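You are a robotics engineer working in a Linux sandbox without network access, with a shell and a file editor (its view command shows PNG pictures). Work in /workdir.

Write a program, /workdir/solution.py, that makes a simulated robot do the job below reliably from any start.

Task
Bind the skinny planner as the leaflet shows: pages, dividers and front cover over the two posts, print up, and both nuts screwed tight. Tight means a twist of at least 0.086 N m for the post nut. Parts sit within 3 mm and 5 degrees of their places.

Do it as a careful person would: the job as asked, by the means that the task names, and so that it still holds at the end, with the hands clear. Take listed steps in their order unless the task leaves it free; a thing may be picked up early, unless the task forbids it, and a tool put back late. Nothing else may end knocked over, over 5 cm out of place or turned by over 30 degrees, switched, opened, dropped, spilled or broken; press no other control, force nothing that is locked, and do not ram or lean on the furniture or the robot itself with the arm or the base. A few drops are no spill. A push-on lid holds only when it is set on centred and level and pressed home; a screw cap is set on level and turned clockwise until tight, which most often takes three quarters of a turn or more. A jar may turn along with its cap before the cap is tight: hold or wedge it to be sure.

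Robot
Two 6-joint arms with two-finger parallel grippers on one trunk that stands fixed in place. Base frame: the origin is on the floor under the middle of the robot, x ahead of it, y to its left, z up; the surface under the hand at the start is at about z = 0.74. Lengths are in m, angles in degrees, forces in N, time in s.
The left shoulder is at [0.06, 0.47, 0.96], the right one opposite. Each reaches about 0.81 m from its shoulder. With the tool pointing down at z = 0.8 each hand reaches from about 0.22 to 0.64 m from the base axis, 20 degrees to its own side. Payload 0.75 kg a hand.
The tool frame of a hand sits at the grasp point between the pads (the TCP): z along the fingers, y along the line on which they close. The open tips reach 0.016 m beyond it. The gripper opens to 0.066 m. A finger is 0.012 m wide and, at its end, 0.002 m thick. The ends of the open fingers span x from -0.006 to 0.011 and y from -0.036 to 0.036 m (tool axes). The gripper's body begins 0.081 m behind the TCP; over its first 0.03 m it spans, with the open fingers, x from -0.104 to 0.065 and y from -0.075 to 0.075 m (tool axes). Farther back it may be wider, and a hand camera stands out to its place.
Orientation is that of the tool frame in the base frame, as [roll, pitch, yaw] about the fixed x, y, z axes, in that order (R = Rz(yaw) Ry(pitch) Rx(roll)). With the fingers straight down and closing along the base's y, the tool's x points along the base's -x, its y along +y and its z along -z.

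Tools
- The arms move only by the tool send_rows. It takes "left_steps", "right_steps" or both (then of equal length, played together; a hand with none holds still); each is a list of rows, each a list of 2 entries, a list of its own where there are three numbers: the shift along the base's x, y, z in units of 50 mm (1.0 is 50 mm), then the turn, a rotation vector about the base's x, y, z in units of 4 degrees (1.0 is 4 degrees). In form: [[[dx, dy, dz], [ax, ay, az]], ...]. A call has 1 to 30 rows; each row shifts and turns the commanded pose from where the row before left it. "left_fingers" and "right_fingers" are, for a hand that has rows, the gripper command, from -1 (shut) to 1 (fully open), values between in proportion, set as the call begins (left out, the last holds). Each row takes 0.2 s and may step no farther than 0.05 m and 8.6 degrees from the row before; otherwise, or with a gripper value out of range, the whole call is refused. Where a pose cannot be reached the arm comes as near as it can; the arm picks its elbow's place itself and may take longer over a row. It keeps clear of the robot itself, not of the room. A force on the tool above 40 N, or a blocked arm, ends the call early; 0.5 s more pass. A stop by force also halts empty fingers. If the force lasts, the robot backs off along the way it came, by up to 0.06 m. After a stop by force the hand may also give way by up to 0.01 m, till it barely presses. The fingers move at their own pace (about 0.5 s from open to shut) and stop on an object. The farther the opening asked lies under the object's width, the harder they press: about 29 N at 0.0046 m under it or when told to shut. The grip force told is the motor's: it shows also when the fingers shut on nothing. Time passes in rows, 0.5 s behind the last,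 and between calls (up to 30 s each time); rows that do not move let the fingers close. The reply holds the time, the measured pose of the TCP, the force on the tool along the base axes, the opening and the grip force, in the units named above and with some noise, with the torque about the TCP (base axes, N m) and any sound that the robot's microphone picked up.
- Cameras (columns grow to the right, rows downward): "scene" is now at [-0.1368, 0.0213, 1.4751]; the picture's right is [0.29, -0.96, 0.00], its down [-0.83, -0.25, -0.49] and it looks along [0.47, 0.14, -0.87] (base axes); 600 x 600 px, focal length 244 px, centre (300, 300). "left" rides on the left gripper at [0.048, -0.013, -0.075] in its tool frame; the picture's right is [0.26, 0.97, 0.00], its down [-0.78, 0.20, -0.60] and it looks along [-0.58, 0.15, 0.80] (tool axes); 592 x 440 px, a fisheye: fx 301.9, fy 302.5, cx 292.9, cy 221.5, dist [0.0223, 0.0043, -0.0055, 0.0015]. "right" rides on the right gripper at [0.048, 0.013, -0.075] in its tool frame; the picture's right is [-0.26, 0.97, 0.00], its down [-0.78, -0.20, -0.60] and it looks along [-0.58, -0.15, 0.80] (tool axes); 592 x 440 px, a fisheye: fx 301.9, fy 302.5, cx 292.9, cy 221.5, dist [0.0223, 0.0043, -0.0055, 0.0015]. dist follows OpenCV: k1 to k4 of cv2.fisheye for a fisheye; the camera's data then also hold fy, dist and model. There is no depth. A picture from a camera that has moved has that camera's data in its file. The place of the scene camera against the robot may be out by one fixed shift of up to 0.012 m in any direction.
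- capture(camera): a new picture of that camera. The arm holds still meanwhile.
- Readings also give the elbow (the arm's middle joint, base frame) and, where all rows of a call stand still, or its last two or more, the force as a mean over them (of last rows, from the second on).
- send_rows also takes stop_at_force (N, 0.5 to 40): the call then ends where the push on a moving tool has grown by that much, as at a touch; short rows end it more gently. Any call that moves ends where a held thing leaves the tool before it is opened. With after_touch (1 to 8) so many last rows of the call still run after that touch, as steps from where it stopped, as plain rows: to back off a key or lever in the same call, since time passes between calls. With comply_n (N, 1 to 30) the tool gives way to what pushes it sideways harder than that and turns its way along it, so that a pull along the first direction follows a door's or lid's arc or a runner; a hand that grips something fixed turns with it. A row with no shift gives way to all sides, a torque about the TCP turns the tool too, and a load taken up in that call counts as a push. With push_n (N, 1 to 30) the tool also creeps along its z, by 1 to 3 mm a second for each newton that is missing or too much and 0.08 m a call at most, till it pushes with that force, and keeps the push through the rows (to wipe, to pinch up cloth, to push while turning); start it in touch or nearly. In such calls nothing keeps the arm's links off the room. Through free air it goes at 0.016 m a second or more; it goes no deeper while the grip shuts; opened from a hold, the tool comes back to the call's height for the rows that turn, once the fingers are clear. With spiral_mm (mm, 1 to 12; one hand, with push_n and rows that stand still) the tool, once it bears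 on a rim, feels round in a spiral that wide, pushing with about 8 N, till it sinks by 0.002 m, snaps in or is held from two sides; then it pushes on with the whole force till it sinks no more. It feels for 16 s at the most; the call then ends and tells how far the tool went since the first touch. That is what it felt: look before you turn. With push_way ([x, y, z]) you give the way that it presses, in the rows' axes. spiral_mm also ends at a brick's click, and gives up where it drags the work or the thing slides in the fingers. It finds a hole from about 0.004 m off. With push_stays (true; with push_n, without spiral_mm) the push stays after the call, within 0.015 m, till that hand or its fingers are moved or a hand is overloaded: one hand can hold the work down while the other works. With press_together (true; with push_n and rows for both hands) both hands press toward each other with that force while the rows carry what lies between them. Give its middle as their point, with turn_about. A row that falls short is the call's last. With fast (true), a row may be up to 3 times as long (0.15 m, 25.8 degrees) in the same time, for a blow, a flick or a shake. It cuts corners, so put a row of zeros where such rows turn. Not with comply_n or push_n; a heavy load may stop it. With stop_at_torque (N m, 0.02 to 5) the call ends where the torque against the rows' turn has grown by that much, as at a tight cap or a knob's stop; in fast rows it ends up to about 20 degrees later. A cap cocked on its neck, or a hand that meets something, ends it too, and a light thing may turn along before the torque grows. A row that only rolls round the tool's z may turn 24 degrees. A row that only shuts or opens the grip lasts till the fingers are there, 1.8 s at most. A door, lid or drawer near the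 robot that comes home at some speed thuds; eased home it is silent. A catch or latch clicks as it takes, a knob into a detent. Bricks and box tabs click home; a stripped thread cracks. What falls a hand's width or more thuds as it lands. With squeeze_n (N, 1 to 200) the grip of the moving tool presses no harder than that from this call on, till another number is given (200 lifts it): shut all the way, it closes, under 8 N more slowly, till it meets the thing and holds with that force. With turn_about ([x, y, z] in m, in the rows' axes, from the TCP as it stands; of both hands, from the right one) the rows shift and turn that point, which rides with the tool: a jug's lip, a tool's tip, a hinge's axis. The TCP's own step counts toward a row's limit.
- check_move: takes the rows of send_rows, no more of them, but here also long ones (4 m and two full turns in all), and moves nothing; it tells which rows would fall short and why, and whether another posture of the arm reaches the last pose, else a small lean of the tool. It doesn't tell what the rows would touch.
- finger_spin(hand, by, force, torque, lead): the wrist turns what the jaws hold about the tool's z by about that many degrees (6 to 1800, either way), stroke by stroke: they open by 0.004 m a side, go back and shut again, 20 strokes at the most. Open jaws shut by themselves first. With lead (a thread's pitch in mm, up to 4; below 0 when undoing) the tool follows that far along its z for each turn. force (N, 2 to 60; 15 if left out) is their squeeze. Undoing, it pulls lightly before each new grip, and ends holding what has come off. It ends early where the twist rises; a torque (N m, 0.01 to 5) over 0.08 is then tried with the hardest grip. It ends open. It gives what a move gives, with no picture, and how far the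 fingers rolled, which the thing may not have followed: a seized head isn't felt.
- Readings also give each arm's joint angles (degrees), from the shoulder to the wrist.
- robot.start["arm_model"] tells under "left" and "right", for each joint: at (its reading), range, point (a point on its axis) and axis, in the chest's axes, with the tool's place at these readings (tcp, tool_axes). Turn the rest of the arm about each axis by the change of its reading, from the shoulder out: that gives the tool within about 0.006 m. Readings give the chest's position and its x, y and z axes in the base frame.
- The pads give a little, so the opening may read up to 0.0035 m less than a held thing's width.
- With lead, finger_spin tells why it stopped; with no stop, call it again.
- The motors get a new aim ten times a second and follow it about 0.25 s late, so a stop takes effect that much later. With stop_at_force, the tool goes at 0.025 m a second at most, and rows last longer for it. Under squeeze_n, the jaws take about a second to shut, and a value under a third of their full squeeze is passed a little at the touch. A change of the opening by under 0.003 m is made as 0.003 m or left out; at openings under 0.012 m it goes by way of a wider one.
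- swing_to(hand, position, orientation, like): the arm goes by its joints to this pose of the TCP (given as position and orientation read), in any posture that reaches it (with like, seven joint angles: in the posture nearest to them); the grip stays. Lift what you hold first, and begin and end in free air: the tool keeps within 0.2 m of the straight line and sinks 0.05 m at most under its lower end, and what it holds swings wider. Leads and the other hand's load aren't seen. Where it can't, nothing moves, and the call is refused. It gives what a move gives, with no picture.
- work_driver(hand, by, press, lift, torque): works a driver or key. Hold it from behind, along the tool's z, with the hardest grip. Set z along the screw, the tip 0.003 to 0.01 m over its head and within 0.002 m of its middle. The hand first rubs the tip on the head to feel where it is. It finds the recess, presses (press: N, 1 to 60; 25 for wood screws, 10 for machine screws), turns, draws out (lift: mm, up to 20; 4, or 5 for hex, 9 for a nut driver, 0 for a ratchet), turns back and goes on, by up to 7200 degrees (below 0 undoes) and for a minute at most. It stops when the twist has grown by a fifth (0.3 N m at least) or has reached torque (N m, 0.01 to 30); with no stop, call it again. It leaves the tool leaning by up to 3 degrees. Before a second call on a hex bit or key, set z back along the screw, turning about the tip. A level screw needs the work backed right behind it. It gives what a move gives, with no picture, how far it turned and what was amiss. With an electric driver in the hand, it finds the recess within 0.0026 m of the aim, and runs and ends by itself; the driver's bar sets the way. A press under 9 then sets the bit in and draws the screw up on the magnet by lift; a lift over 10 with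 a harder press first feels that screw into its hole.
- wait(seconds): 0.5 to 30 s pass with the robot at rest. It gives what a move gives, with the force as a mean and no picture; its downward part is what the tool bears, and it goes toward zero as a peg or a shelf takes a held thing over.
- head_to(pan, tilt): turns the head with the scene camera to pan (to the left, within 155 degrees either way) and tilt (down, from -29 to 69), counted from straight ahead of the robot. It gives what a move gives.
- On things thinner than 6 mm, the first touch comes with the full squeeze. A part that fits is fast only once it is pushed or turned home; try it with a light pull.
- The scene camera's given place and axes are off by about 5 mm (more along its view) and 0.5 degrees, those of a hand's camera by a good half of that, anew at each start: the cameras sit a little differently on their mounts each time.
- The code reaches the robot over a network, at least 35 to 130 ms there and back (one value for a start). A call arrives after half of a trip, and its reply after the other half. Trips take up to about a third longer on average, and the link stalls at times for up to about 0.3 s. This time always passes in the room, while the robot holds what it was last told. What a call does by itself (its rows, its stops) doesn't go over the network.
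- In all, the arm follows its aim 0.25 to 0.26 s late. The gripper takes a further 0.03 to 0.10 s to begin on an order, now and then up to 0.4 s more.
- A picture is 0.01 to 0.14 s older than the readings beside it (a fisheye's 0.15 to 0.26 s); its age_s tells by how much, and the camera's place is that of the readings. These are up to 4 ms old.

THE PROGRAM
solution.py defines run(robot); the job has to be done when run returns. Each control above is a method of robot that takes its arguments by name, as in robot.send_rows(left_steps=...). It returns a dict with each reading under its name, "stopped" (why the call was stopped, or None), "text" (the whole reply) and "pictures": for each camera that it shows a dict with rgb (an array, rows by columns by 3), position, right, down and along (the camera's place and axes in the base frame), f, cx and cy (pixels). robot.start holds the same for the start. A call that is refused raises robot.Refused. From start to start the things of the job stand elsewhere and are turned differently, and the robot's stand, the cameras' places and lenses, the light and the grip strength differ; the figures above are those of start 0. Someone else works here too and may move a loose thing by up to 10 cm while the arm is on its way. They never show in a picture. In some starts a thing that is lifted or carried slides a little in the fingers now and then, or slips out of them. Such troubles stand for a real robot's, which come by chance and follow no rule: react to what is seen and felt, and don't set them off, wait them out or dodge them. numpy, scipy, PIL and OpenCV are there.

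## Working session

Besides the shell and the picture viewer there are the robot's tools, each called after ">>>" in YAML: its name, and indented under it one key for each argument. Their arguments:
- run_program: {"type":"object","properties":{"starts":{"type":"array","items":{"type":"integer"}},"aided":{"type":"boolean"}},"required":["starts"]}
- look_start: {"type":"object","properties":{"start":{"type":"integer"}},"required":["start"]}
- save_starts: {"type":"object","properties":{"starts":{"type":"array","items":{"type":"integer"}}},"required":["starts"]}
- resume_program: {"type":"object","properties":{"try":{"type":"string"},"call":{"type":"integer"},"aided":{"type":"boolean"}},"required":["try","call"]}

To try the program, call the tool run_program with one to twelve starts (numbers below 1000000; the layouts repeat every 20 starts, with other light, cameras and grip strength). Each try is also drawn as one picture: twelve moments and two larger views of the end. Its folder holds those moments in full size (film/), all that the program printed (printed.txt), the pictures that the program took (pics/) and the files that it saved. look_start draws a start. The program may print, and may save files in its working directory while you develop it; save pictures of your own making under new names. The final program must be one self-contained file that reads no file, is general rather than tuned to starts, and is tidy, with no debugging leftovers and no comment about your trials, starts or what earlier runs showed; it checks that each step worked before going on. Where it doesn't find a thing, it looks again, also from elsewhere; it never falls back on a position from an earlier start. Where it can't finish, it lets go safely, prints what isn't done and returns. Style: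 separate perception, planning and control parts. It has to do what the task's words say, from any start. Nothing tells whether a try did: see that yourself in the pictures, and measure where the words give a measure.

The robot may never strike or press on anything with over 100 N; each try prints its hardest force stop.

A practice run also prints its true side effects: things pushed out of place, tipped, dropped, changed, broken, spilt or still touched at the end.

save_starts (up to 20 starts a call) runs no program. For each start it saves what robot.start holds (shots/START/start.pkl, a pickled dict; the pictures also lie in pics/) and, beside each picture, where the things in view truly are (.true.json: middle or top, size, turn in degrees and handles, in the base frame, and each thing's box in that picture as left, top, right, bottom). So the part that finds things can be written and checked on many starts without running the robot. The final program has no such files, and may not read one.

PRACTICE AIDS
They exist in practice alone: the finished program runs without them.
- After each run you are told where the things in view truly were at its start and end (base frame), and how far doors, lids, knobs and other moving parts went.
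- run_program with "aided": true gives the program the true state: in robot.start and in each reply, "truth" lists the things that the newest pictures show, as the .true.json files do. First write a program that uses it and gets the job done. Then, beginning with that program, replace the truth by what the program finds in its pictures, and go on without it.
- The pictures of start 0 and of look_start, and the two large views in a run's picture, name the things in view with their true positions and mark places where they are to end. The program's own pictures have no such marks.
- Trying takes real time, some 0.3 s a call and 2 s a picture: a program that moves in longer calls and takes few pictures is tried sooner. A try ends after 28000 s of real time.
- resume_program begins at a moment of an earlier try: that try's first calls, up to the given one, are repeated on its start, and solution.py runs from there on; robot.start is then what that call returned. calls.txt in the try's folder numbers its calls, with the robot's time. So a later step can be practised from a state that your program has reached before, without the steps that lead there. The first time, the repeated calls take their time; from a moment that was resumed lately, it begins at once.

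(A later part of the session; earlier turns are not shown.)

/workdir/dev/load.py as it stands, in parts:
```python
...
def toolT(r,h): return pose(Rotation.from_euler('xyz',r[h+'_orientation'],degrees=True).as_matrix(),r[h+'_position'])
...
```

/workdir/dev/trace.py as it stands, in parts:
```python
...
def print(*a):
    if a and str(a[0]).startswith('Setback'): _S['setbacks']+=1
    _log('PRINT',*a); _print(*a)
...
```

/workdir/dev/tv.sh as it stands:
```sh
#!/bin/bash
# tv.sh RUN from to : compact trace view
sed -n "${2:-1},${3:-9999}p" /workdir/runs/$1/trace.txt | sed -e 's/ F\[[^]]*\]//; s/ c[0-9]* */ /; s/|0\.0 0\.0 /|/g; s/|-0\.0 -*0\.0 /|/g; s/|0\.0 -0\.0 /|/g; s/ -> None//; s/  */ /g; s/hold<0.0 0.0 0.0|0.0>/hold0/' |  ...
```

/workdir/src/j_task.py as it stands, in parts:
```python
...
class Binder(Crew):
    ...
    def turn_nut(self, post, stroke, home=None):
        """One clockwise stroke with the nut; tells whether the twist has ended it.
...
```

```bash
cd /workdir; cat > dev/nv.sh <<'E'
#!/bin/bash
# nv.sh RUN width : nut events
/workdir/dev/tv.sh $1 1 99999 900 | sed -n '/fit_nut 0/,$p' | grep "TRUE\|= pick\|PRINT\|MODE\|NOTE\|turn_nut.*/270\|lower_and\|pull_nut\|set_on\|wiggle" | sed -e 's/ [a-oq-z][a-z]*([^)]*)//g; s/leg [0-9.]* //; s/PRINT Setback: //; s/ toolT.*gripT/ g/; s/ toolT.*//; s/postnut//g' | grep -v "TRUE *$" | python3 -c "
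import sys,re
last=None
for l in sys.stdin:
    k=re.sub(r'\((\d+),(-?\d+),77[12]\|-?\d+,(t\d+)\)',r'(seated \3)',l.split(None,2)[2].strip()); k=re.sub(r'\((\d+),(-?\d+),77[3-6]\|-?\d+,(t[01])\)',r'(thread \3)',k)
    if k!=last: print(l.split()[1],k[:${2:-170}])
    last=k"
E
chmod +x dev/nv.sh; for r in 541 561; do echo == $r; dev/nv.sh 027_start$r | head -36; done
```

```text
== 541
p91 = pick nut left hold<1.3 0.0 -0.7|0.0 30.0 0.0> <279.0 517.2 756.0|0.0>-><365.0 0.0 757.5|0.0 -66.0 -90.0> relay g<7.3 0.0 6.0|0.0 30.0 0.0>
p92 TRUE (380,8,814|-41,t64) (287,-33,751|228,t0)
p92 = lower_and_let_go <365.0 0.0 757.5|0.0 -66.0 -90.0> 0.001
p93 TRUE (382,5,754|268,t90) (287,-33,751|228,t0)
p99 = pick nut right hold<1.3 0.0 -0.7|0.0 30.0 0.0> <281.7 -24.9 756.0|0.0>-><365.0 30.0 757.5|-0.0 -66.0 90.0> relay g<8.0 0.0 6.5|0.0 30.0 0.0>
p100 TRUE (382,5,754|268,t90) (371,25,827|-66,t66)
p101 = lower_and_let_go <365.0 30.0 757.5|-0.0 -66.0 90.0> 0.001
p102 TRUE (382,5,754|268,t90) (365,25,754|94,t90)
p105 = pick nut left hold<0.8 0.0 1.3|0.0 -60.0 0.0> <351.2 23.0 753.3|0.3 90.0 96.0>-><365.0 0.0 759.0|0.0 30.0 -60.0> relay g<-16.6 0.0 6.1|0.0 -60.0 0.0>
p106 TRUE (382,5,754|268,t90) (375,8,817|41,t146)
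p106 = lower_and_let_go <365.0 0.0 759.0|0.0 30.0 -60.0> 0.001
p107 TRUE (391,3,753|86,t90) (376,10,751|39,t180)
p108 the fingers didn't get down round the nut.
p109 TRUE (391,3,754|87,t90) (376,10,751|39,t180)
p110 the fingers didn't get down round the nut.
p111 TRUE (391,3,754|87,t90) (376,10,751|39,t180)
p111 the fingers didn't get down round the nut.
p112 TRUE (391,3,754|87,t90) (377,10,751|39,t180)
p113 the fingers didn't get down round the nut.
p114 TRUE (392,3,754|87,t90) (377,10,751|39,t180)
p115 the fingers didn't get down round the nut.
p116 TRUE (398,3,754|87,t90) (378,10,751|39,t180)
p117 the fingers didn't get down round the nut.
p118 TRUE (399,3,754|87,t90) (378,10,751|39,t180)
p119 the fingers didn't get down round the nut.
p120 TRUE (398,3,754|87,t90) (378,10,751|39,t180)
p121 the fingers didn't get down round the nut.
p122 TRUE (399,3,754|87,t90) (379,11,751|39,t180)
p122 the fingers didn't get down round the nut.
p123 TRUE (399,3,754|87,t90) (379,11,751|39,t180)
p123 the fingers didn't get down round the nut.
p123 PRINT Not done: nut 1 not tight.
== 561
p100 = pick nut left hold<1.3 0.0 -0.7|0.0 30.0 0.0> <280.1 517.0 756.0|0.0>-><365.0 0.0 757.5|0.0 -66.0 -90.0> relay g<8.9 0.0 5.8|0.0 30.0 0.0>
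p101 TRUE (380,11,814|-42,t64) (287,-33,751|228,t0)
p102 TRUE (381,11,814|-42,t64) (287,-33,751|228,t0)
p102 = lower_and_let_go <365.0 0.0 757.5|0.0 -66.0 -90.0> 0.001
p103 TRUE (385,6,754|90,t90) (287,-33,751|228,t0)
p110 = pick nut right hold<1.3 0.0 -0.7|0.0 30.0 0.0> <280.1 -25.9 756.0|120.0>-><365.0 30.0 757.5|-0.0 -66.0 90.0> relay g<8.1 0.0 5.6|0.0 30.0 0.0>
p111 TRUE (385,6,754|91,t90) (370,22,823|217,t65)
p112 = lower_and_let_go <365.0 30.0 757.5|-0.0 -66.0 90.0> 0.001
p113 TRUE (385,6,754|91,t90) (371,23,754|268,t90)
p119 the fingers didn't get down round the nut.
p120 TRUE (384,6,754|91,t90) (371,23,754|268,t90)
p121 = pick nut left hold<0.8 0.0 1.3|0.0 -60.0 0.0> <359.2 21.5 753.3|-0.3 90.0 87.5>-><365.0 0.0 759.0|0.0 30.0 -60.0> relay g<-9.8 0.0 2.2|0.0 -60.0 0.0>
p122 TRUE (384,6,754|91,t90) (376,11,830|156,t145)
p123 = lower_and_let_go <365.0 0.0 759.0|0.0 30.0 -60.0> 0.001
p124 TRUE (401,6,753|91,t90) (371,7,751|163,t180)
p124 = pick nut left hold<1.5 0.0 0.0|0.0> <358.2 -0.2 756.0|-60.0>-><467.9 233.5 785.0|98.6> last g<0.6 0.0 7.8|0.0>
p125 TRUE (401,6,753|91,t90) (453,271,815|-38,t174)
p126 = set_on left T<466.4 234.5 790.8|98.6> err [-0.4 -0. 0.5 -0.3 -0. -0.1]
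p126 = wiggle left z786.5
p126 = turn_nut 266/270 t0.060 p10 free left 1893 z783.8 w13.8 T0.18 -> z782.8 w14.0 F[6.5 -3.5 5.3] T0.12
p127 TRUE (401,6,753|91,t90) (478,248,774|-4,t90)
p133 the nut didn't stay on its post.
p134 TRUE (401,6,753|91,t90) (478,248,774|-4,t90)
p150 TRUE (401,6,753|91,t90)
p158 TRUE (478,248,774|-4,t90)
p159 TRUE (401,6,753|91,t90) (478,248,774|-4,t90)
p167 the nut can't be found or reached.
p168 TRUE (401,6,753|91,t90) (478,248,774|-4,t90)
p185 TRUE (401,6,753|91,t90)
p194 TRUE (478,248,774|-4,t90)
p195 TRUE (401,6,753|91,t90) (478,248,774|-4,t90)
p205 the nut can't be found or reached.
p206 TRUE (401,6,753|91,t90) (478,248,774|-4,t90)
p221 TRUE (401,6,753|91,t90)
p231 TRUE (478,248,774|-4,t90)
p232 TRUE (401,6,753|91,t90) (478,248,774|-4,t90)
```

```bash
cd /workdir; for r in 568 572 550 575 579 564; do echo == $r; dev/nv.sh 027_start$r 150 | grep -v "set_on\|lower_and" | awk '/didn.t get down/{n++; if(n>2)next} {print}' | head -34; done
```

```text
== 568
p109 = pick nut left hold<1.3 0.0 -0.7|0.0 30.0 0.0> <254.1 401.5 756.0|0.0>-><335.0 -30.0 757.5|0.0 -66.0 -30.0> relay g<7.6 0.0 6.2|0.0 30.0 0.0>
p110 TRUE (328,-36,814|267,t65) (246,-3,751|176,t0)
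p111 TRUE (335,-30,753|-34,t90) (246,-3,751|176,t0)
p120 = pick nut right hold<0.8 0.0 -1.3|0.0 60.0 0.0> <333.9 -27.4 753.3|0.1 -90.0 144.6>-><245.0 -60.0 759.0|0.0 -30.0 60.0> relay g<11.6 0.0 0.4|0.0 60.0
p121 TRUE (250,-61,827|252,t150)
p123 TRUE (256,-58,751|254,t180) (245,-4,751|176,t0)
p125 = pick nut left hold<1.5 0.0 0.0|0.0> <263.6 -53.7 756.0|-60.0>-><299.5 272.4 785.0|97.2> last g<1.0 0.0 7.6|0.0>
p126 TRUE (313,287,823|51,t178)
p127 = turn_nut 269/270 t0.060 p10 free left 1890 z786.6 w13.8 T0.07 -> z785.3 w13.8 F[0.1 -0.6 1.1] T0.08
p128 TRUE (seated t180)
p205 > pull_nut 0
p206 TRUE (282,284,791|-20,t180)
p207 = pull_nut g<1.5 0.0 10.0|0.0>
p207 the nut doesn't get tight.
p208 TRUE (266,-5,751|53,t180) (245,-4,751|176,t0)
p214 = pick nut right hold<1.3 0.0 -0.7|0.0 30.0 0.0> <259.4 -0.3 756.0|0.0>-><275.0 60.0 757.5|-0.0 -66.0 90.0> relay g<8.1 0.0 5.0|0.0 30.0 0.0>
p215 TRUE (280,61,832|118,t114) (244,-5,751|176,t0)
p217 TRUE (282,59,754|93,t90) (244,-5,751|176,t0)
p224 = pick nut left hold<0.8 0.0 1.3|0.0 -60.0 0.0> <287.2 70.5 753.3|0.2 90.0 93.4>-><365.0 0.0 759.0|0.0 30.0 -60.0> relay g<-19.6 0.0 4.3|0.0 -60.0 0.0
p225 TRUE (353,3,814|256,t32) (244,-5,751|176,t0)
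p227 TRUE (356,10,751|249,t0) (244,-5,751|176,t0)
p230 the fingers didn't get down round the nut.
p231 TRUE (357,11,751|248,t0) (245,-4,751|176,t0)
p232 the fingers didn't get down round the nut.
p233 TRUE (356,10,751|248,t0) (245,-4,751|176,t0)
p234 TRUE (357,11,751|248,t0) (245,-4,751|176,t0)
p235 TRUE (357,11,751|248,t0) (245,-3,751|175,t0)
p237 TRUE (357,11,751|248,t0) (245,-3,751|175,t0)
p239 TRUE (358,11,751|248,t0) (246,-3,751|175,t0)
p241 TRUE (358,11,751|247,t0) (246,-3,751|175,t0)
p241 PRINT ABORTED by dev cap
== 572
p77 = pick nut left hold<1.3 0.0 -0.7|0.0 30.0 0.0> <291.6 399.7 756.0|0.0>-><335.0 -30.0 757.5|0.0 -66.0 -90.0> relay g<9.0 0.0 7.1|0.0 30.0 0.0>
p78 TRUE (331,-30,814|98,t65) (308,-83,751|177,t0)
p80 TRUE (319,-33,753|90,t90) (308,-83,751|177,t0)
p83 = pick nut right hold<0.8 0.0 1.3|0.0 -60.0 0.0> <312.9 -34.8 753.3|-0.0 90.0 -91.6>-><305.0 90.0 753.0|0.0 30.0 60.0> relay g<-10.7 0.0 3.9|0.0 -60.0
p84 TRUE (309,85,818|-46,t149) (308,-83,751|177,t0)
p85 TRUE (312,80,745|-37,t180) (308,-83,751|177,t0)
p87 = pick nut left hold<1.5 0.0 0.0|0.0> <314.6 81.2 750.0|-60.0>-><365.1 180.0 785.0|87.9> last g<1.3 0.0 8.4|0.0>
p88 TRUE (379,204,814|110,t180)
p89 = turn_nut 269/270 t0.060 p10 free left 1890 z785.2 w13.9 T0.12 -> z784.2 w13.9 F[-0.9 0.0 4.6] T0.12
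p90 TRUE (seated t180)
p170 > pull_nut 0
p171 TRUE (347,213,791|11,t180)
p172 = pull_nut
p172 the nut doesn't get tight.
p173 TRUE (353,210,774|-27,t90)
p178 = pick nut right hold<1.5 0.0 0.0|0.0> <300.5 -80.2 756.0|60.0>-><335.0 0.0 756.0|60.0> relay g<1.0 0.0 7.9|0.0>
p179 TRUE (343,-4,799|177,t0)
p181 TRUE (342,-2,751|177,t0)
p181 the fingers didn't close on the nut.
p183 = pick nut left hold<1.5 0.0 0.0|0.0> <345.0 -1.2 756.0|-30.0>-><346.2 213.4 785.0|89.5> last g<1.7 0.0 7.8|0.0>
p184 TRUE (360,231,821|-64,t1)
p185 TRUE (353,210,774|-27,t90) (360,231,821|-64,t1)
p185 = wiggle left z796.8
p186 TRUE (352,209,774|-26,t90) (359,233,829|-64,t0)
p186 = wiggle left z796.8
p187 TRUE (349,211,774|-27,t90) (359,231,815|-65,t1)
p188 = wiggle left z796.9
p189 TRUE (347,207,774|-30,t90) (356,233,831|-65,t0)
p190 = wiggle left z796.8
p191 TRUE (345,204,774|151,t90) (355,231,816|-67,t1)
p191 = turn_nut 270/270 t0.060 p10 free left 1889 z784.0 w13.9 T0.17 -> z782.8 w13.9 F[-0.1 1.3 2.1] T0.18
p192 TRUE (324,190,774|157,t90) (336,225,745|25,t0)
p198 the nut didn't stay on its post.
p199 TRUE (324,190,774|157,t90) (336,225,745|25,t0)
== 550
p98 = pick nut left hold<1.3 0.0 -0.7|0.0 30.0 0.0> <313.3 417.0 756.0|0.0>-><365.0 0.0 751.5|0.0 -66.0 -30.0> relay g<7.7 0.0 5.7|0.0 30.0 0.0>
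p99 TRUE (363,-1,817|-34,t66) (302,-183,751|186,t0)
p100 TRUE (359,-1,748|-29,t90) (302,-183,751|186,t0)
p103 = pick nut right hold<0.8 0.0 -1.3|0.0 60.0 0.0> <375.2 -1.2 747.3|-0.2 -90.0 152.7>-><335.0 0.0 753.0|0.0 -30.0 150.0> relay g<12.5 0.0 1.1|0.0 60.0 
p104 TRUE (319,5,828|-19,t151) (302,-183,751|186,t0)
p105 TRUE (319,5,829|-19,t151) (302,-183,751|186,t0)
p106 TRUE (322,3,745|-27,t180) (302,-183,751|186,t0)
p108 = pick nut left hold<1.5 0.0 0.0|0.0> <324.2 0.9 750.0|-60.0>-><395.3 177.5 785.0|94.5> last g<0.7 0.0 8.3|0.0>
p109 TRUE (383,193,819|127,t180)
p110 = turn_nut 269/270 t0.060 p10 free left 1890 z787.1 w13.8 T0.10 -> z784.0 w13.8 F[-0.6 0.5 3.4] T0.08
p111 TRUE (seated t180)
p118 the nut isn't between the fingers.
p121 TRUE (seated t180)
p126 the nut isn't between the fingers.
p129 TRUE (seated t180)
p136 the nut isn't between the fingers.
p139 TRUE (seated t180)
p144 the nut isn't between the fingers.
p146 TRUE (seated t180)
p149 the nut isn't between the fingers.
p152 TRUE (seated t180)
p159 the nut isn't between the fingers.
p162 TRUE (seated t180)
p243 > pull_nut 0
p244 TRUE (364,242,791|55,t180)
p244 = pull_nut g<1.5 0.0 10.0|0.0>
p244 the nut doesn't get tight.
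p246 = pick nut left hold<1.3 0.0 -0.7|0.0 30.0 0.0> <246.3 1.9 750.0|0.0>-><365.0 0.0 751.5|0.0 -66.0 -30.0> relay g<8.3 0.0 7.1|0.0 30.0 0.0>
p247 TRUE (363,1,830|21,t114) (302,-183,751|186,t0)
p248 TRUE (363,3,748|-31,t90) (302,-183,751|186,t0)
p252 = pick nut right hold<0.8 0.0 -1.3|0.0 60.0 0.0> <378.8 2.0 747.3|-0.2 -90.0 148.7>-><335.0 0.0 753.0|0.0 -30.0 150.0> relay g<12.4 0.0 1.5|0.0 60.0 0
p253 TRUE (318,6,828|260,t31) (302,-183,751|186,t0)
p255 TRUE (320,4,745|255,t0) (302,-183,751|186,t0)
p257 = pick nut left hold<1.5 0.0 0.0|0.0> <322.6 1.9 750.0|-60.0>-><364.7 243.4 785.0|98.9> last g<1.2 0.0 8.3|0.0>
== 575
p99 = pick nut left hold<1.3 0.0 -0.7|0.0 30.0 0.0> <242.6 429.2 756.0|0.0>-><275.0 -60.0 757.5|0.0 -66.0 -90.0> relay g<8.5 0.0 6.3|0.0 30.0 0.0>
p100 TRUE (273,-63,813|28,t66) (241,-65,751|103,t0)
p102 TRUE (275,-67,754|89,t90) (241,-65,751|103,t0)
p106 = pick nut right hold<1.3 0.0 -0.7|0.0 30.0 0.0> <241.5 -69.0 756.0|0.0>-><365.0 30.0 757.5|-0.0 -66.0 30.0> relay g<8.9 0.0 6.6|0.0 30.0 0.0>
p107 TRUE (275,-67,754|89,t90) (364,36,822|149,t65)
p109 TRUE (275,-67,754|89,t90) (364,38,754|210,t90)
p120 = pick nut right hold<0.8 0.0 1.3|0.0 -60.0 0.0> <275.6 -66.9 753.3|-0.2 90.0 89.3>-><365.0 0.0 759.0|0.0 30.0 60.0> relay g<-10.2 0.0 2.6|0.0 -60.0 0
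p121 TRUE (362,0,825|-15,t30) (364,38,754|210,t90)
p123 TRUE (359,2,751|-16,t0) (364,38,754|210,t90)
p123 = pick nut left hold<1.5 0.0 0.0|0.0> <360.1 7.2 756.0|-60.0>-><318.4 248.8 785.0|91.0> last g<1.8 0.0 8.5|0.0>
p124 TRUE (335,265,819|135,t1)
p125 = wiggle left z790.9
p125 = turn_nut 271/270 t0.060 p10 free left 1888 z790.8 w13.6 T0.03 -> z787.8 w13.6 F[-5.2 3.2 1.9] T0.10
p126 TRUE (thread t0)
p138 TRUE (seated t0)
p177 PRINT The planner is bound and both nuts are tight.
== 579
p74 = pick nut left hold<1.5 0.0 0.0|0.0> <289.8 520.8 756.0|0.0>-><310.2 113.5 785.0|79.8> last g<1.4 0.0 7.8|0.0>
p75 TRUE (341,155,800|248,t4) (315,-100,751|178,t0)
p75 = wiggle left z789.3
p75 = turn_nut 271/270 t0.060 p10 free left 1888 z789.2 w13.7 T0.12 -> z788.2 w13.7 F[-4.7 4.0 6.0] T0.08
p76 TRUE (thread t0) (315,-100,751|178,t0)
p89 TRUE (seated t0) (315,-100,751|178,t0)
p145 MODE pull fast
p146 TRUE (seated t0) (315,-100,751|178,t0)
p146 > pull_nut 0
p147 TRUE (300,125,786|-84,t2) (315,-100,751|178,t0)
p147 = pull_nut
p148 TRUE (seated t0) (315,-100,751|178,t0)
p150 = pick nut right hold<1.5 0.0 0.0|0.0> <310.6 -98.1 756.0|60.0>-><305.0 0.0 756.0|60.0> relay g<0.8 0.0 8.1|0.0>
p151 TRUE (seated t0) (309,-2,800|178,t1)
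p153 TRUE (seated t0) (311,-1,751|178,t0)
p153 = pick nut left hold<1.5 0.0 0.0|0.0> <306.7 0.9 756.0|-60.0>-><365.0 154.2 785.0|88.7> last g<0.7 0.0 7.6|0.0>
p154 TRUE (seated t0) (359,165,818|-33,t3)
p154 = turn_nut 271/270 t0.060 p10 free left 1888 z787.8 w13.7 T-0.08 -> z786.8 w13.7 F[-4.8 4.1 6.3] T0.13
p155 TRUE (seated t0) (thread t0)
p157 TRUE (thread t0)
p159 TRUE (seated t0) (thread t0)
p163 TRUE (thread t0)
p169 TRUE (seated t0) (thread t0)
p171 TRUE (seated t0) (seated t0)
p220 TRUE (seated t0)
p223 TRUE (seated t0) (seated t0)
p225 TRUE (seated t0)
p226 TRUE (seated t0) (seated t0)
p227 TRUE (seated t0)
p228 TRUE (seated t0) (seated t0)
p235 MODE pull fast
p236 TRUE (seated t0) (seated t0)
p238 > pull_nut 1
p239 TRUE (383,163,786|-88,t1)
== 564
p88 = pick nut left hold<1.5 0.0 0.0|0.0> <282.2 384.5 756.0|-30.0>-><412.1 183.2 785.0|88.0> last g<2.1 0.0 7.9|0.0>
p89 TRUE (426,205,799|230,t2)
p90 = turn_nut 270/270 t0.060 p10 free left 1889 z789.1 w13.7 T0.17 -> z788.0 w13.7 F[-2.2 0.5 7.3] T0.05
p91 TRUE (thread t0)
p101 TRUE (seated t0)
p153 MODE pull fast
p154 TRUE (seated t0)
p156 > pull_nut 0
p157 TRUE (416,189,787|-65,t0)
p157 = pull_nut
p158 TRUE (seated t0)
p161 = pick nut right hold<1.5 0.0 0.0|0.0> <272.3 -139.5 756.0|60.0>-><335.0 30.0 750.0|60.0> relay g<0.8 0.0 7.2|0.0>
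p162 TRUE (338,30,795|187,t1)
p163 TRUE (seated t0) (338,30,795|187,t1)
p164 TRUE (seated t0) (342,28,745|187,t0)
p164 = pick nut left hold<1.5 0.0 0.0|0.0> <340.0 26.3 750.0|-60.0>-><467.0 136.2 785.0|87.8> last g<0.7 0.0 7.2|0.0>
p165 TRUE (455,171,815|-25,t2)
p166 TRUE (seated t0) (455,171,815|-25,t2)
p166 = turn_nut 271/270 t0.060 p10 free left 1888 z788.4 w13.7 T0.01 -> z787.7 w13.7 F[-2.0 2.1 8.6] T0.10
p167 TRUE (seated t0) (thread t0)
p185 TRUE (seated t0) (seated t0)
p239 MODE pull fast
p240 TRUE (seated t0) (seated t0)
p243 > pull_nut 1
p244 TRUE (470,228,787|247,t1) (459,157,787|-19,t1)
p245 = pull_nut
p246 TRUE (seated t0) (seated t0)
p246 PRINT The planner is bound and both nuts are tight.
```

```bash
cd /workdir && wc -l src/* && cat src/j_task.py
```

```text
   121 src/a_head.py
   200 src/b_edges.py
   128 src/c_fit.py
   107 src/d_find.py
   279 src/e_sight.py
   172 src/f_model.py
   336 src/g_plan.py
   212 src/h_arm.py
   138 src/i_find.py
   552 src/j_task.py
  2245 total
# ======================================================================================
# Control: the job
# ======================================================================================

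@dataclass
class Load:
    """A part in the hand, with the tool's pose in its frame and the place that it came from."""
    part: Part
    grip: np.ndarray
    origin: np.ndarray


class Binder(Crew):
    """Does the job step by step. Each step checks its result and raises Setback if it's amiss."""
    ATTEMPTS = 10
    SHEET_SQUEEZE, FULL_SQUEEZE = 15, 200

    def __init__(self, robot):
        super().__init__(robot)
        self.builder = None
        self.load = None
        self.lost_at = {}
        self.failed_picks = Counter()
        self.is_planner_lost = False
        self.twist_stops = {}
        self.nuts_tight = set()

    # ---- Taking and putting down

    def is_allowed(self, part, leg):
        """Whether the robot would let the arms go through a leg and the one after it."""
        if leg.onward is not None and not self.is_allowed(part, leg.onward):
            return False
        start, end = (spot @ grip_at(part, leg.hold, full_depth(part)) for spot in (leg.start, leg.end))
        return self.use(leg.arm).accepts(lifted(start), start, lifted(start), lifted(end), end)

    def choose_leg(self, part, place, goal, visited, is_measured):
        """The best leg that is allowed. A sheet that can't be taken as it lies is dragged."""
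        arms = [arm for arm in self.arms if arm.model.landmarks]
        legs = plan_route(self.bench, self.builder, arms, part, place, goal, visited)
        if part is not NUT:
            if self.bench.is_propped(place):
                return None
            drags = plan_drags(self.bench, arms, part, place, place[:2, 2])
            legs = chain(drags, legs) if self.failed_picks[part] > 2 else chain(legs, drags) if is_measured else legs
        return next((leg for leg in legs if self.is_allowed(part, leg)), None)

    def look_near(self, part, place):
        """Yields places of a part round its last. By the planner, a sheet may stand propped against the posts."""
        yield from self.look_round(part, place)
        for _ in range(2):
            if part is not NUT and apart(place, self.bench.planner) < 85 * MM:
                self.draw_planner_clear()
                yield from self.look_round(part, place)

    def whereabouts(self, part):
        """Yields places of a loose part: near where it was lost, where it was seen, then anywhere."""
        if part in self.lost_at:
            yield from self.look_near(part, self.lost_at.pop(part))
        known = self.bench.places[part]
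        while known:
            place = known.pop(0)
            yield place
            yield from self.look_near(part, place)
        yield from self.hunt(part)

    def approach(self, part, goal, visited):
        """Brings a hand above the part, ready for the next leg of its way; gives that leg and the picture."""
        for place in self.whereabouts(part):
            for is_measured in (False, True, True, True):
                leg = self.choose_leg(part, place, goal, visited, is_measured)
                if leg is None:
                    place = None if is_measured else self.inspect(part, place)
                else:
                    leg.arm.travel(leg.start @ grip_at(part, leg.hold, full_depth(part)))
                    picture = leg.arm.look()
                    place = self.measure(picture, part, leg.start)
                    if place is not None and is_near(place, leg.start, 10 * MM, 5 * DEG):
                        leg.start = place
                        return leg, picture
                if place is None:
                    break
        raise Setback(f"the {part.name} can't be found or reached")

    def pick(self, part, leg):
        """Takes the part. Where the ground leaves little room, the fingertips come down on it."""
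        arm, bench, place = self.arm, self.bench, leg.start
        depth = free_depth(bench, part, place, leg.hold)
        grip, deeper = (grip_at(part, leg.hold, depth + more) for more in (0, 2 * MM))
        touches = depth < 4 * MM and bench.bears(place @ deeper, opening_for(part))
        grip = deeper if touches else grip
        goal, up = place @ grip, (levelled(place) if part is NUT else place)[:3, 2]
        bench.places[part].insert(0, place)
        self.failed_picks[part] += 1
        arm.grip(opening_for(part))
        arm.move(shift(*27 * MM * up) @ goal, pace=8 * MM, rest=1, trust=0.7)
        arm.move(shift(*14 * MM * up) @ goal, pace=4 * MM, rest=1, trust=0.5)
        if part is NUT or (part is FRONT_COVER or depth < 4 * MM) and not touches:
            arm.settle(arm.angles_for(goal), lambda: is_near(arm.tool, goal, 1.3 * MM))
        else:
            arm.move(goal, pace=3 * MM, rest=1, trust=0.0)
        if abs((arm.tool - goal)[2, 3]) > 4.5 * MM or apart(arm.tool, goal) > (4 if part is NUT else 8) * MM:
            raise Setback(f"the fingers didn't get down round the {part.name}")
        grip[[0, 2], 3] = (inverse(place) @ arm.tool)[[0, 2], 3]
        arm.grip(0, squeeze_n=self.FULL_SQUEEZE if part is NUT else self.SHEET_SQUEEZE)
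        if not arm.holds(part):
            raise Setback(f"the fingers didn't close on the {part.name}")
        self.load, self.failed_picks[part] = Load(part, grip, bench.places[part].pop(0)), 0
        arm.rise()

    def drag(self, part, leg):
        """Draws a sheet along with the shut fingers pressed on its face; gives its new place."""
        arm, bench = self.use(leg.arm), self.bench
        start, end = (place @ grip_at(part, leg.hold, part.thickness / 2) for place in (leg.start, leg.end))
        flat_z = bench.stack_z if part is bench.top else bench.ground(end[None, :3, 3])[0] + part.thickness
        end, press = at_height(end, flat_z + TIP_DEPTH - part.thickness / 2), shift(z=-7 * MM)
        arm.travel(start)
        arm.grip(0)
        arm.move(shift(z=16 * MM) @ start, pace=8 * MM, rest=1, trust=0.7)
        way = (start, shift(*0.6 * (start - end)[:2, 3]) @ end, end)
        arm.move(*[press @ tool for tool in way], pace=2.5 * MM, rest=1, trust=0.0)
        arm.relax()
        arm.rise()
        arm.grip(FULL_OPENING)
        return levelled(leg.end, flat_z)

    def look_with_load(self):
        """Measures how the load sits in the fingers, and gives the picture with the load masked.

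        A nut can be too dark to measure there; it's then taken to sit as it did.
        """
        arm, load = self.arm, self.load
        picture = arm.look()
        fit = sight_held(picture, load.part, arm.tool @ inverse(load.grip))
        if not arm.holds(load.part) or fit is None and load.part is not NUT:
            raise Setback(f"the {load.part.name} isn't in the fingers as it was taken")
        if fit is not None:
            load.grip = inverse(fit.place) @ arm.tool
        hide_part(picture, load.part, arm.tool @ inverse(load.grip))
        return picture

    def let_go(self):
        self.arm.grip(self.arm.opening + 20 * MM)
        self.load = None
        self.arm.rise()
        self.arm.grip(FULL_OPENING)

    def lower_and_let_go(self, place, gap):
        """Lets the load go `gap` above its place, or higher where the fingertips need the room."""
        part, goal = self.load.part, place @ self.load.grip
        rise = max(gap, 0.5 * MM - self.bench.headroom(goal, part))
        self.arm.move(shift(z=rise) @ goal, pace=3 * MM, rest=2, trust=0.0)
        self.bench.places[part].insert(0, place)
        self.let_go()

    def put_down(self, place):
        self.arm.move(shift(z=14 * MM) @ place @ self.load.grip, pace=8 * MM)
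        self.lower_and_let_go(place, 1 * MM)

    def fetch(self, part, goal):
        """Gets the part into the builder's hand, by way of a relay where it's out of that arm's reach.

        Tells whether it did; it doesn't for a sheet that turns out to be on the posts already.
        """
        visited = []
        for _ in range(5):
            leg, picture = self.approach(part, goal, visited)
            if part is not NUT and self.note_if_bound(picture, part, leg.start):
                return False
            if leg.is_drag:
                self.failed_picks[part] = 0
                self.bench.places[part].insert(0, self.drag(part, leg))
                continue
            self.pick(part, leg)
            if leg.onward is None:
                return True
            visited.append(leg.start)
            self.arm.travel(leg.end @ self.load.grip)
            self.look_with_load()
            self.put_down(leg.end)
            self.bench.note_relay(part, leg)
        raise Setback(f"the {part.name} doesn't get nearer to the planner")

    def recover(self):
        """Frees the hand: a part that it still holds goes back, a lost one is expected under it."""
        arm, load, bench = self.arm, self.load, self.bench
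        if load is not None:
            if arm.holds(load.part):
                spots = [bench.resting_pose(load.part, load.origin), *bench.relay_spots(load.part)]
                spots = (spot for spot in spots if spot is not None and strain(arm.model, spot @ load.grip) < np.inf)
                spot = next(spots, load.origin)
                arm.travel(spot @ load.grip)
                return self.put_down(spot)
            self.lost_at[load.part] = bench.landing(load.part, arm.tool @ inverse(load.grip))
        if arm is not None and (load is not None or arm.opening < FULL_OPENING - 3 * MM):
            self.let_go()

    # ---- The planner

    def sight_planner(self, picture):
        """Measures the planner anew, and tells whether the picture shows it about where it was."""
        bench, known = self.bench, self.bench.planner
        fit = sight_stack(picture, bench.top, known)
        self.is_planner_lost = fit is None
        if fit is not None:
            bench.note_planner(self.learn_from(picture, fit, bench.stack_z))
        return fit is not None and is_near(bench.planner, known, 12 * MM, 6 * DEG)

    def find_planner_if_lost(self):
        if self.is_planner_lost:
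            self.is_planner_lost = False
            self.bench.note_planner(self.find(self.bench.top))

    def draw_planner_clear(self):
        """Draws the planner away from behind its spine, so that what leans on the posts there falls flat."""
        bench = self.bench
        legs = plan_drags(bench, [self.builder], bench.top, bench.planner, -bench.planner[:2, 1])
        leg = next((leg for leg in legs if self.is_allowed(bench.top, leg)), None)
        if leg is not None:
            bench.planner = self.drag(bench.top, leg)
            self.sight_planner(self.arm.look())

    def make_room(self):
        """Slides the planner away from the trunk where the hand would have no room to turn over a post."""
        bench = self.bench
        lack = NEAREST_POST_X - min(post[0, 3] for post in bench.posts())
        if lack <= 0:
            return
        arm, way = self.use(self.builder), shift(lack + 20 * MM)
        grips = [grip_at(bench.top, end, 12 * MM) for end in ENDS]
        grip = min(grips, key=lambda grip: strain(arm.model, bench.planner @ grip))
        arm.travel(bench.planner @ grip)
        if not self.sight_planner(arm.look()):
            raise Setback("the planner isn't where it was")
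        arm.move(shift(z=14 * MM) @ bench.planner @ grip, pace=8 * MM)
        arm.move(bench.planner @ grip, pace=3 * MM, rest=1, trust=0.0)
        arm.grip(0, squeeze_n=self.SHEET_SQUEEZE)
        if not arm.holds(bench.top):
            raise Setback("the fingers didn't close on the planner")
        arm.move(way @ arm.tool, pace=4 * MM, rest=1, trust=0.0)
        bench.planner = way @ bench.planner
        self.let_go()
        if not self.sight_planner(arm.look()):
            raise Setback("the planner didn't get to where it was slid")

    def post_frame(self, picture, posts, must_see):
        """The planner's frame at the height of the posts' ends, with these posts where the picture shows them.

        Where it doesn't show them, they are taken to be in the middle of their holes, unless they must be seen.
        """
        frame = shift(z=POST_TOP_Z - self.bench.stack_z) @ self.bench.planner
        fit = sight_posts(picture, frame, posts)
        return levelled(fit.place) if fit.support > 0.5 else None if must_see else frame

    # ---- The sheets

    def note_if_bound(self, picture, part, place):
        """Tells whether the sheet lies flat on the others with both posts in its holes, and notes it."""
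        seat = at_height(self.bench.planner, self.bench.stack_z + part.thickness)
        rise = (place - seat)[2, 3]
        if not is_near(place, seat, 60 * MM, 45 * DEG) or abs(rise) > 2 * MM or tilt_of(place) > 3 * DEG:
            return False
        enough = 0.3 if is_near(place, seat, 4 * MM, 3 * DEG) else 0.5
        if sight_posts(picture, levelled(place, POST_TOP_Z + rise), POSTS).support < enough:
            return False
        self.bench.bind(part, place)
        return True

    def views_beside(self, tool):
        """Poses to either side of the tool's, from which the camera sees past a held sheet to the planner."""
        model = self.arm.model
        views = [tool @ shift(*aside * MM * model.mount[:2, 0]) for aside in (-88, 78)]
        return [view for view in views if strain(model, view) < np.inf] or [tool]

    def thread_sheet(self):
        """Brings the held sheet's holes over the posts and lets it down onto the planner."""
        arm, load, bench = self.arm, self.load, self.bench
        holes, blind_looks = POSTS - [0, 0, load.part.thickness], 0
        for _ in range(7):
            views = self.views_beside(at_height(bench.planner, POST_TOP_Z + load.part.thickness) @ load.grip)
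            arm.travel(views[blind_looks % len(views)])
            picture = self.look_with_load()
            if abs(load.grip[2, 1]) > np.sin(4 * DEG):
                raise Setback(f"the {load.part.name} sits askew between the fingers")
            frame = self.post_frame(picture, POSTS, blind_looks < 2) if self.sight_planner(picture) else None
            if frame is None:
                blind_looks += 1
                continue
            above = frame @ shift(z=load.part.thickness)
            arm.set_on(shift(z=-2 * MM) @ above @ load.grip, carry(inverse(load.grip), holes))
            self.look_with_load()
            depths = frame[2, 3] - carry(arm.tool @ inverse(load.grip), holes)[:, 2]
            is_on_stack = carry(arm.tool, finger_ends(arm.opening))[:, 2].min() < bench.stack_z + 1.5 * MM
            if depths.min() > 1.8 * MM and (depths.mean() > 3.2 * MM or is_on_stack):
                seat = at_height(above, bench.planner[2, 3] + load.part.thickness)
                return self.lower_and_let_go(seat, 2.5 * MM)
        raise Setback(f"the {load.part.name} didn't go onto the posts")

    def press_home(self, part):
        """Pushes a sheet that hangs on the posts down them, with the fingertips between its holes."""
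        arm, bench = self.arm, self.bench
        seat = at_height(bench.planner @ shift(*POSTS.mean(0)), bench.stack_z + part.thickness)
        tools = [seat @ flat_pose(0, 0, 0, yaw * DEG) @ grip_at(part, shift(3 * MM), 0) for yaw in (90, -90)]
        tool = min(tools, key=lambda tool: strain(arm.model, tool))
        view = arm.tool
        arm.grip(24 * MM)
        arm.travel(tool)
        arm.move(shift(z=14 * MM) @ tool, pace=8 * MM, rest=1, trust=0.5)
        arm.move(tool, pace=2 * MM, rest=2, trust=0.0)
        arm.travel(view)
        arm.grip(FULL_OPENING)

    def bind_sheet(self, part):
        bench = self.bench
        self.find_planner_if_lost()
        if not self.fetch(part, at_height(bench.planner, POST_TOP_Z + part.thickness)):
            return
        self.thread_sheet()
        for attempt in range(3):
            picture = self.arm.look()
            place = self.measure(picture, part, bench.places[part][0])
            if place is not None and self.note_if_bound(picture, part, place):
                return
            if attempt == 2 or place is None or not bench.hangs_on_posts(part, place):
                raise Setback(f"the {part.name} doesn't lie flat on the planner")
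            self.press_home(part)

    # ---- The nuts

    def view_of_post(self, post, tool, attempt):
        """A pose above the tool's from which the camera sees a post and most of the planner."""
        centre = self.bench.planner[:2, 3] * 0.4 + self.bench.posts()[post][:2, 3] * 0.6
        above = pose(tool[:3, :3], [*centre, TRAVEL_Z + (10 + 15 * (attempt % 2)) * MM])
        return above @ shift(x=-25 * MM)

    def set_nut(self, post):
        """Sets the held nut on a post, down to the start of the thread.

        A height at which it has once rested on the post's end won't do later, however the grip then measures.
        """
        arm, load, bench, deep_enough = self.arm, self.load, self.bench, np.inf
        for attempt in range(7):
            goal = nut_goal(arm.model, bench.posts()[post]) @ load.grip
            arm.travel(self.view_of_post(post, goal, attempt))
            picture = self.look_with_load()
            frame = self.post_frame(picture, POSTS[[post]], attempt < 2) if self.sight_planner(picture) else None
            if frame is None:
                continue
            aside = flat_pose(0, 0, 0, attempt * 120 * DEG) @ shift(0.6 * MM * (attempt > 1))
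            end = frame @ shift(*POSTS[post]) @ aside
            goal = at_height(nut_goal(arm.model, end), end[2, 3] + NUT.thickness - 2 * MM) @ load.grip
            arm.set_on(goal, carry(inverse(load.grip), [[0, 0, -NUT.thickness]]))
            deep_enough = min(deep_enough, goal[2, 3] - 0.2 * MM)
            if arm.tool[2, 3] > deep_enough - 0.8 * MM:
                arm.wiggle()
            if arm.tool[2, 3] < deep_enough:
                self.load, bench.thread_left[post], self.twist_stops[post] = None, THREAD_ANGLE, 0
                return
        raise Setback("the nut didn't go onto its post")

    def nut_place(self, post):
        """Where the nut is on its post, going by the thread that is left."""
        gap = THREAD_LENGTH * max(self.bench.thread_left[post], 0) / THREAD_ANGLE
        return at_height(nut_goal(self.builder.model, self.bench.posts()[post]), NUT_SEAT_Z + gap)

    def has_nut(self, post):
        """Looks whether a nut was set on a post and is there."""
        if post not in self.bench.thread_left:
            return False
        arm = self.use(self.builder)
        for attempt in range(4):
            arm.travel(self.view_of_post(post, self.nut_place(post) @ DOWN, attempt))
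            picture = arm.look()
            if self.sight_planner(picture) and shows_nut(picture, self.nut_place(post)):
                return True
        if self.is_planner_lost:
            raise Setback("the planner isn't where it was")
        del self.bench.thread_left[post]
        return False

    def straddle_nut(self, post, stroke, enough):
        """Brings the open fingers down round a nut on its post, and tells whether they have it between their pads.

        The picture has to bear out enough of the cover's edges.
        """
        arm, bench = self.arm, self.bench
        angles = arm.angles_for(stroke_stance(arm.model, bench.planner, post, stroke) @ STROKE_GRIP)
        arm.grip(opening_for(NUT))
        arm.roll(angles[5] - arm.angles[5])
        arm.run_up(angles, 0.6)
        for _ in range(4):
            arm.relax()
            picture = arm.look()
            fit = sight_round_post(picture, bench.top, bench.planner, POSTS[post])
            top = self.nut_place(post)[2, 3]
            if fit.support < enough or not shows_nut(picture, at_height(fit.place @ shift(*POSTS[post]), top)):
                return False
            bench.note_planner(fit.place)
            nut = sight_nut_face(picture, self.nut_place(post))
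            stance = stroke_stance(arm.model, bench.planner, post, stroke)
            tool = pose(stance[:3, :3], [*nut[:2, 3], NUT_SEAT_Z + fit.place[2, 3] - bench.stack_z]) @ STROKE_GRIP
            if (np.abs(inverse(tool) @ arm.tool)[:3, 3] < STROKE_LEEWAY).all():
                return True
            arm.settle(arm.angles_for(tool), lambda: is_near(arm.tool, tool, 1.3 * MM))
        arm.relax()
        return True

    def face_nut(self, post, stroke):
        """Gets ready for a stroke, with a look from above if the planner has moved since the last."""
        if self.straddle_nut(post, stroke, 0.74):
            return
        if not (self.has_nut(post) and self.straddle_nut(post, stroke, PLAUSIBLE)):
            raise Setback("the nut isn't between the fingers")

    def turn_nut(self, post, stroke, home=None):
        """One clockwise stroke with the nut; tells whether the twist has ended it.

        A stroke drags the planner along a little. Given a home, the post is drawn back towards it.
        """
        arm, bench = self.arm, self.bench
        arm.grip(0, squeeze_n=self.FULL_SQUEEZE)
        if not arm.holds(NUT):
            raise Setback("the fingers didn't close on the nut on its post")
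        gripped = arm.tool
        if stroke.bears_on_cover:
            arm.grip(NUT.width + 4 * MM)
            arm.move(shift(z=STROKE_DEPTH - NUT.thickness - 1 * MM) @ arm.tool, pace=1.5 * MM, trust=0.0)
        arm.press(stroke.press)
        if stroke.bears_on_cover:
            arm.grip(0)
        start = arm.angles[5]
        is_stopped = arm.twist(stroke.angle, stroke.step, stroke.torque)
        bench.thread_left[post] -= start - arm.angles[5]
        bench.turned_nut = post
        arm.relax()
        if home is not None:
            way = np.clip((home - bench.posts()[post] + gripped - arm.tool)[:2, 3], -12 * MM, 12 * MM)
            if np.linalg.norm(way) > 6 * MM:
                arm.move(shift(*way) @ arm.tool, pace=3 * MM, rest=1, trust=0.0)
                arm.relax()
            bench.planner = shift(*(arm.tool - gripped)[:2, 3]) @ bench.planner
        arm.grip(NUT.width + 6 * MM)
        arm.move(shift(z=9 * MM) @ arm.tool, trust=0.0)
        return is_stopped

    def run_down(self, post, home):
        """Spins the nut down its thread till it's nearly seated, or till the twist keeps rising."""
        left, stops = self.bench.thread_left, 0
        for _ in range(12):
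            if left[post] < 120 * DEG or stops == 2:
                return
            self.face_nut(post, RUN_DOWN)
            stroke = replace(RUN_DOWN, angle=min(RUN_DOWN.angle, left[post] - 90 * DEG))
            stops = stops + 1 if self.turn_nut(post, stroke, home) else 0
        raise Setback("the planner turns along with the nut")

    def pull_nut(self, post):
        """Tries a nut with a short pull. It comes off if it's upside down, which keeps it from catching the thread."""
        arm, bench = self.arm, self.bench
        arm.grip(0, squeeze_n=self.FULL_SQUEEZE)
        seated = arm.tool
        arm.move(shift(z=15 * MM) @ seated, pace=3 * MM, rest=2, trust=0.0)
        fit = sight_round_post(arm.look(), bench.top, bench.planner, POSTS[post])
        if fit.support > 0.7 and is_near(fit.place, bench.planner, 2.5 * MM):
            self.load, bench.nut_top = Load(NUT, STROKE_GRIP, self.nut_place(post)), -bench.planner[:3, 2]
            del bench.thread_left[post]
        else:
            arm.move(seated, pace=3 * MM, rest=1, trust=0.0)

    def tighten(self, post):
        """Turns the nut on till the twist has ended two strokes, then twice with all that the grip can give.

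        With the fingertips pressing the stack, the nut goes about three quarters of a turn past its seat.
        A stroke in which the planner turns along doesn't count, and the press is raised.
        """
        left, stops, press, full_twists = self.bench.thread_left, self.twist_stops, SNUG_UP.press, 0
        utmost = min(left[post], 0) - 780 * DEG
        self.face_nut(post, SNUG_UP)
        while full_twists < 2:
            if press > 32:
                raise Setback("the planner turns along with the nut")
            if left[post] < utmost:
                self.pull_nut(post)
                raise Setback("the nut doesn't get tight")
            stroke = SNUG_UP if left[post] > -210 * DEG else FEEL_FOR_END if stops[post] < 2 else FULL_TWIST
            is_stopped = self.turn_nut(post, replace(stroke, press=press))
            counted = left[post]
            self.face_nut(post, SNUG_UP)
            if left[post] > counted + 8 * DEG:
                press += 3
            else:
                stops[post] += is_stopped and stroke is FEEL_FOR_END and counted < -310 * DEG
                full_twists += stroke is FULL_TWIST

    def fit_nut(self, post):
        self.find_planner_if_lost()
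        self.make_room()
        home = self.bench.posts()[post]
        if not self.has_nut(post):
            self.fetch(NUT, nut_goal(self.builder.model, home))
            self.set_nut(post)
            self.turn_nut(post, CATCH_THREAD)
            if not self.has_nut(post):
                raise Setback("the nut didn't stay on its post")
        self.run_down(post, home)
        self.tighten(post)
        if not self.has_nut(post):
            raise Setback("the nut isn't on its post")
        self.nuts_tight.add(post)

    # ---- The whole job

    def meet_planner(self):
        """Finds the back cover. The arm next to it will build the planner."""
        self.bench.planner = self.calibrate(BACK_COVER)
        self.builder = self.arm

    def meet_sheet(self, part):
        """Finds a sheet that hasn't been seen yet, and what lies round it."""
        if not self.bench.places[part]:
            self.bench.places[part] = [self.calibrate(part)]
            self.survey(self.bench.places[part][0])

    def persist(self, step, *arguments):
        """Tries a step till it works, and tells whether it did."""
        for _ in range(self.ATTEMPTS):
            try:
                self.recover()
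                step(*arguments)
                return True
            except (Setback, self.robot.Refused) as setback:
                print(f"Setback: {setback}.")
        return False

    def work(self):
        steps = [(self.meet_planner,)]
        steps += [(step, part) for step in (self.meet_sheet, self.bind_sheet) for part in LEAFLET_ORDER]
        if all(self.persist(*step) for step in steps):
            for post in range(len(POSTS)):
                self.persist(self.fit_nut, post)
        self.persist(self.park)

    def undone(self):
        sheets = [f"the {part.name} not bound" for part in LEAFLET_ORDER if part not in self.bench.bound]
        return sheets + [f"nut {post + 1} not tight" for post in range(len(POSTS)) if post not in self.nuts_tight]


def run(robot):
    binder = Binder(robot)
    binder.work()
    undone = binder.undone()
    print("Not done: " + ", ".join(undone) + "." if undone else "The planner is bound and both nuts are tight.")
```

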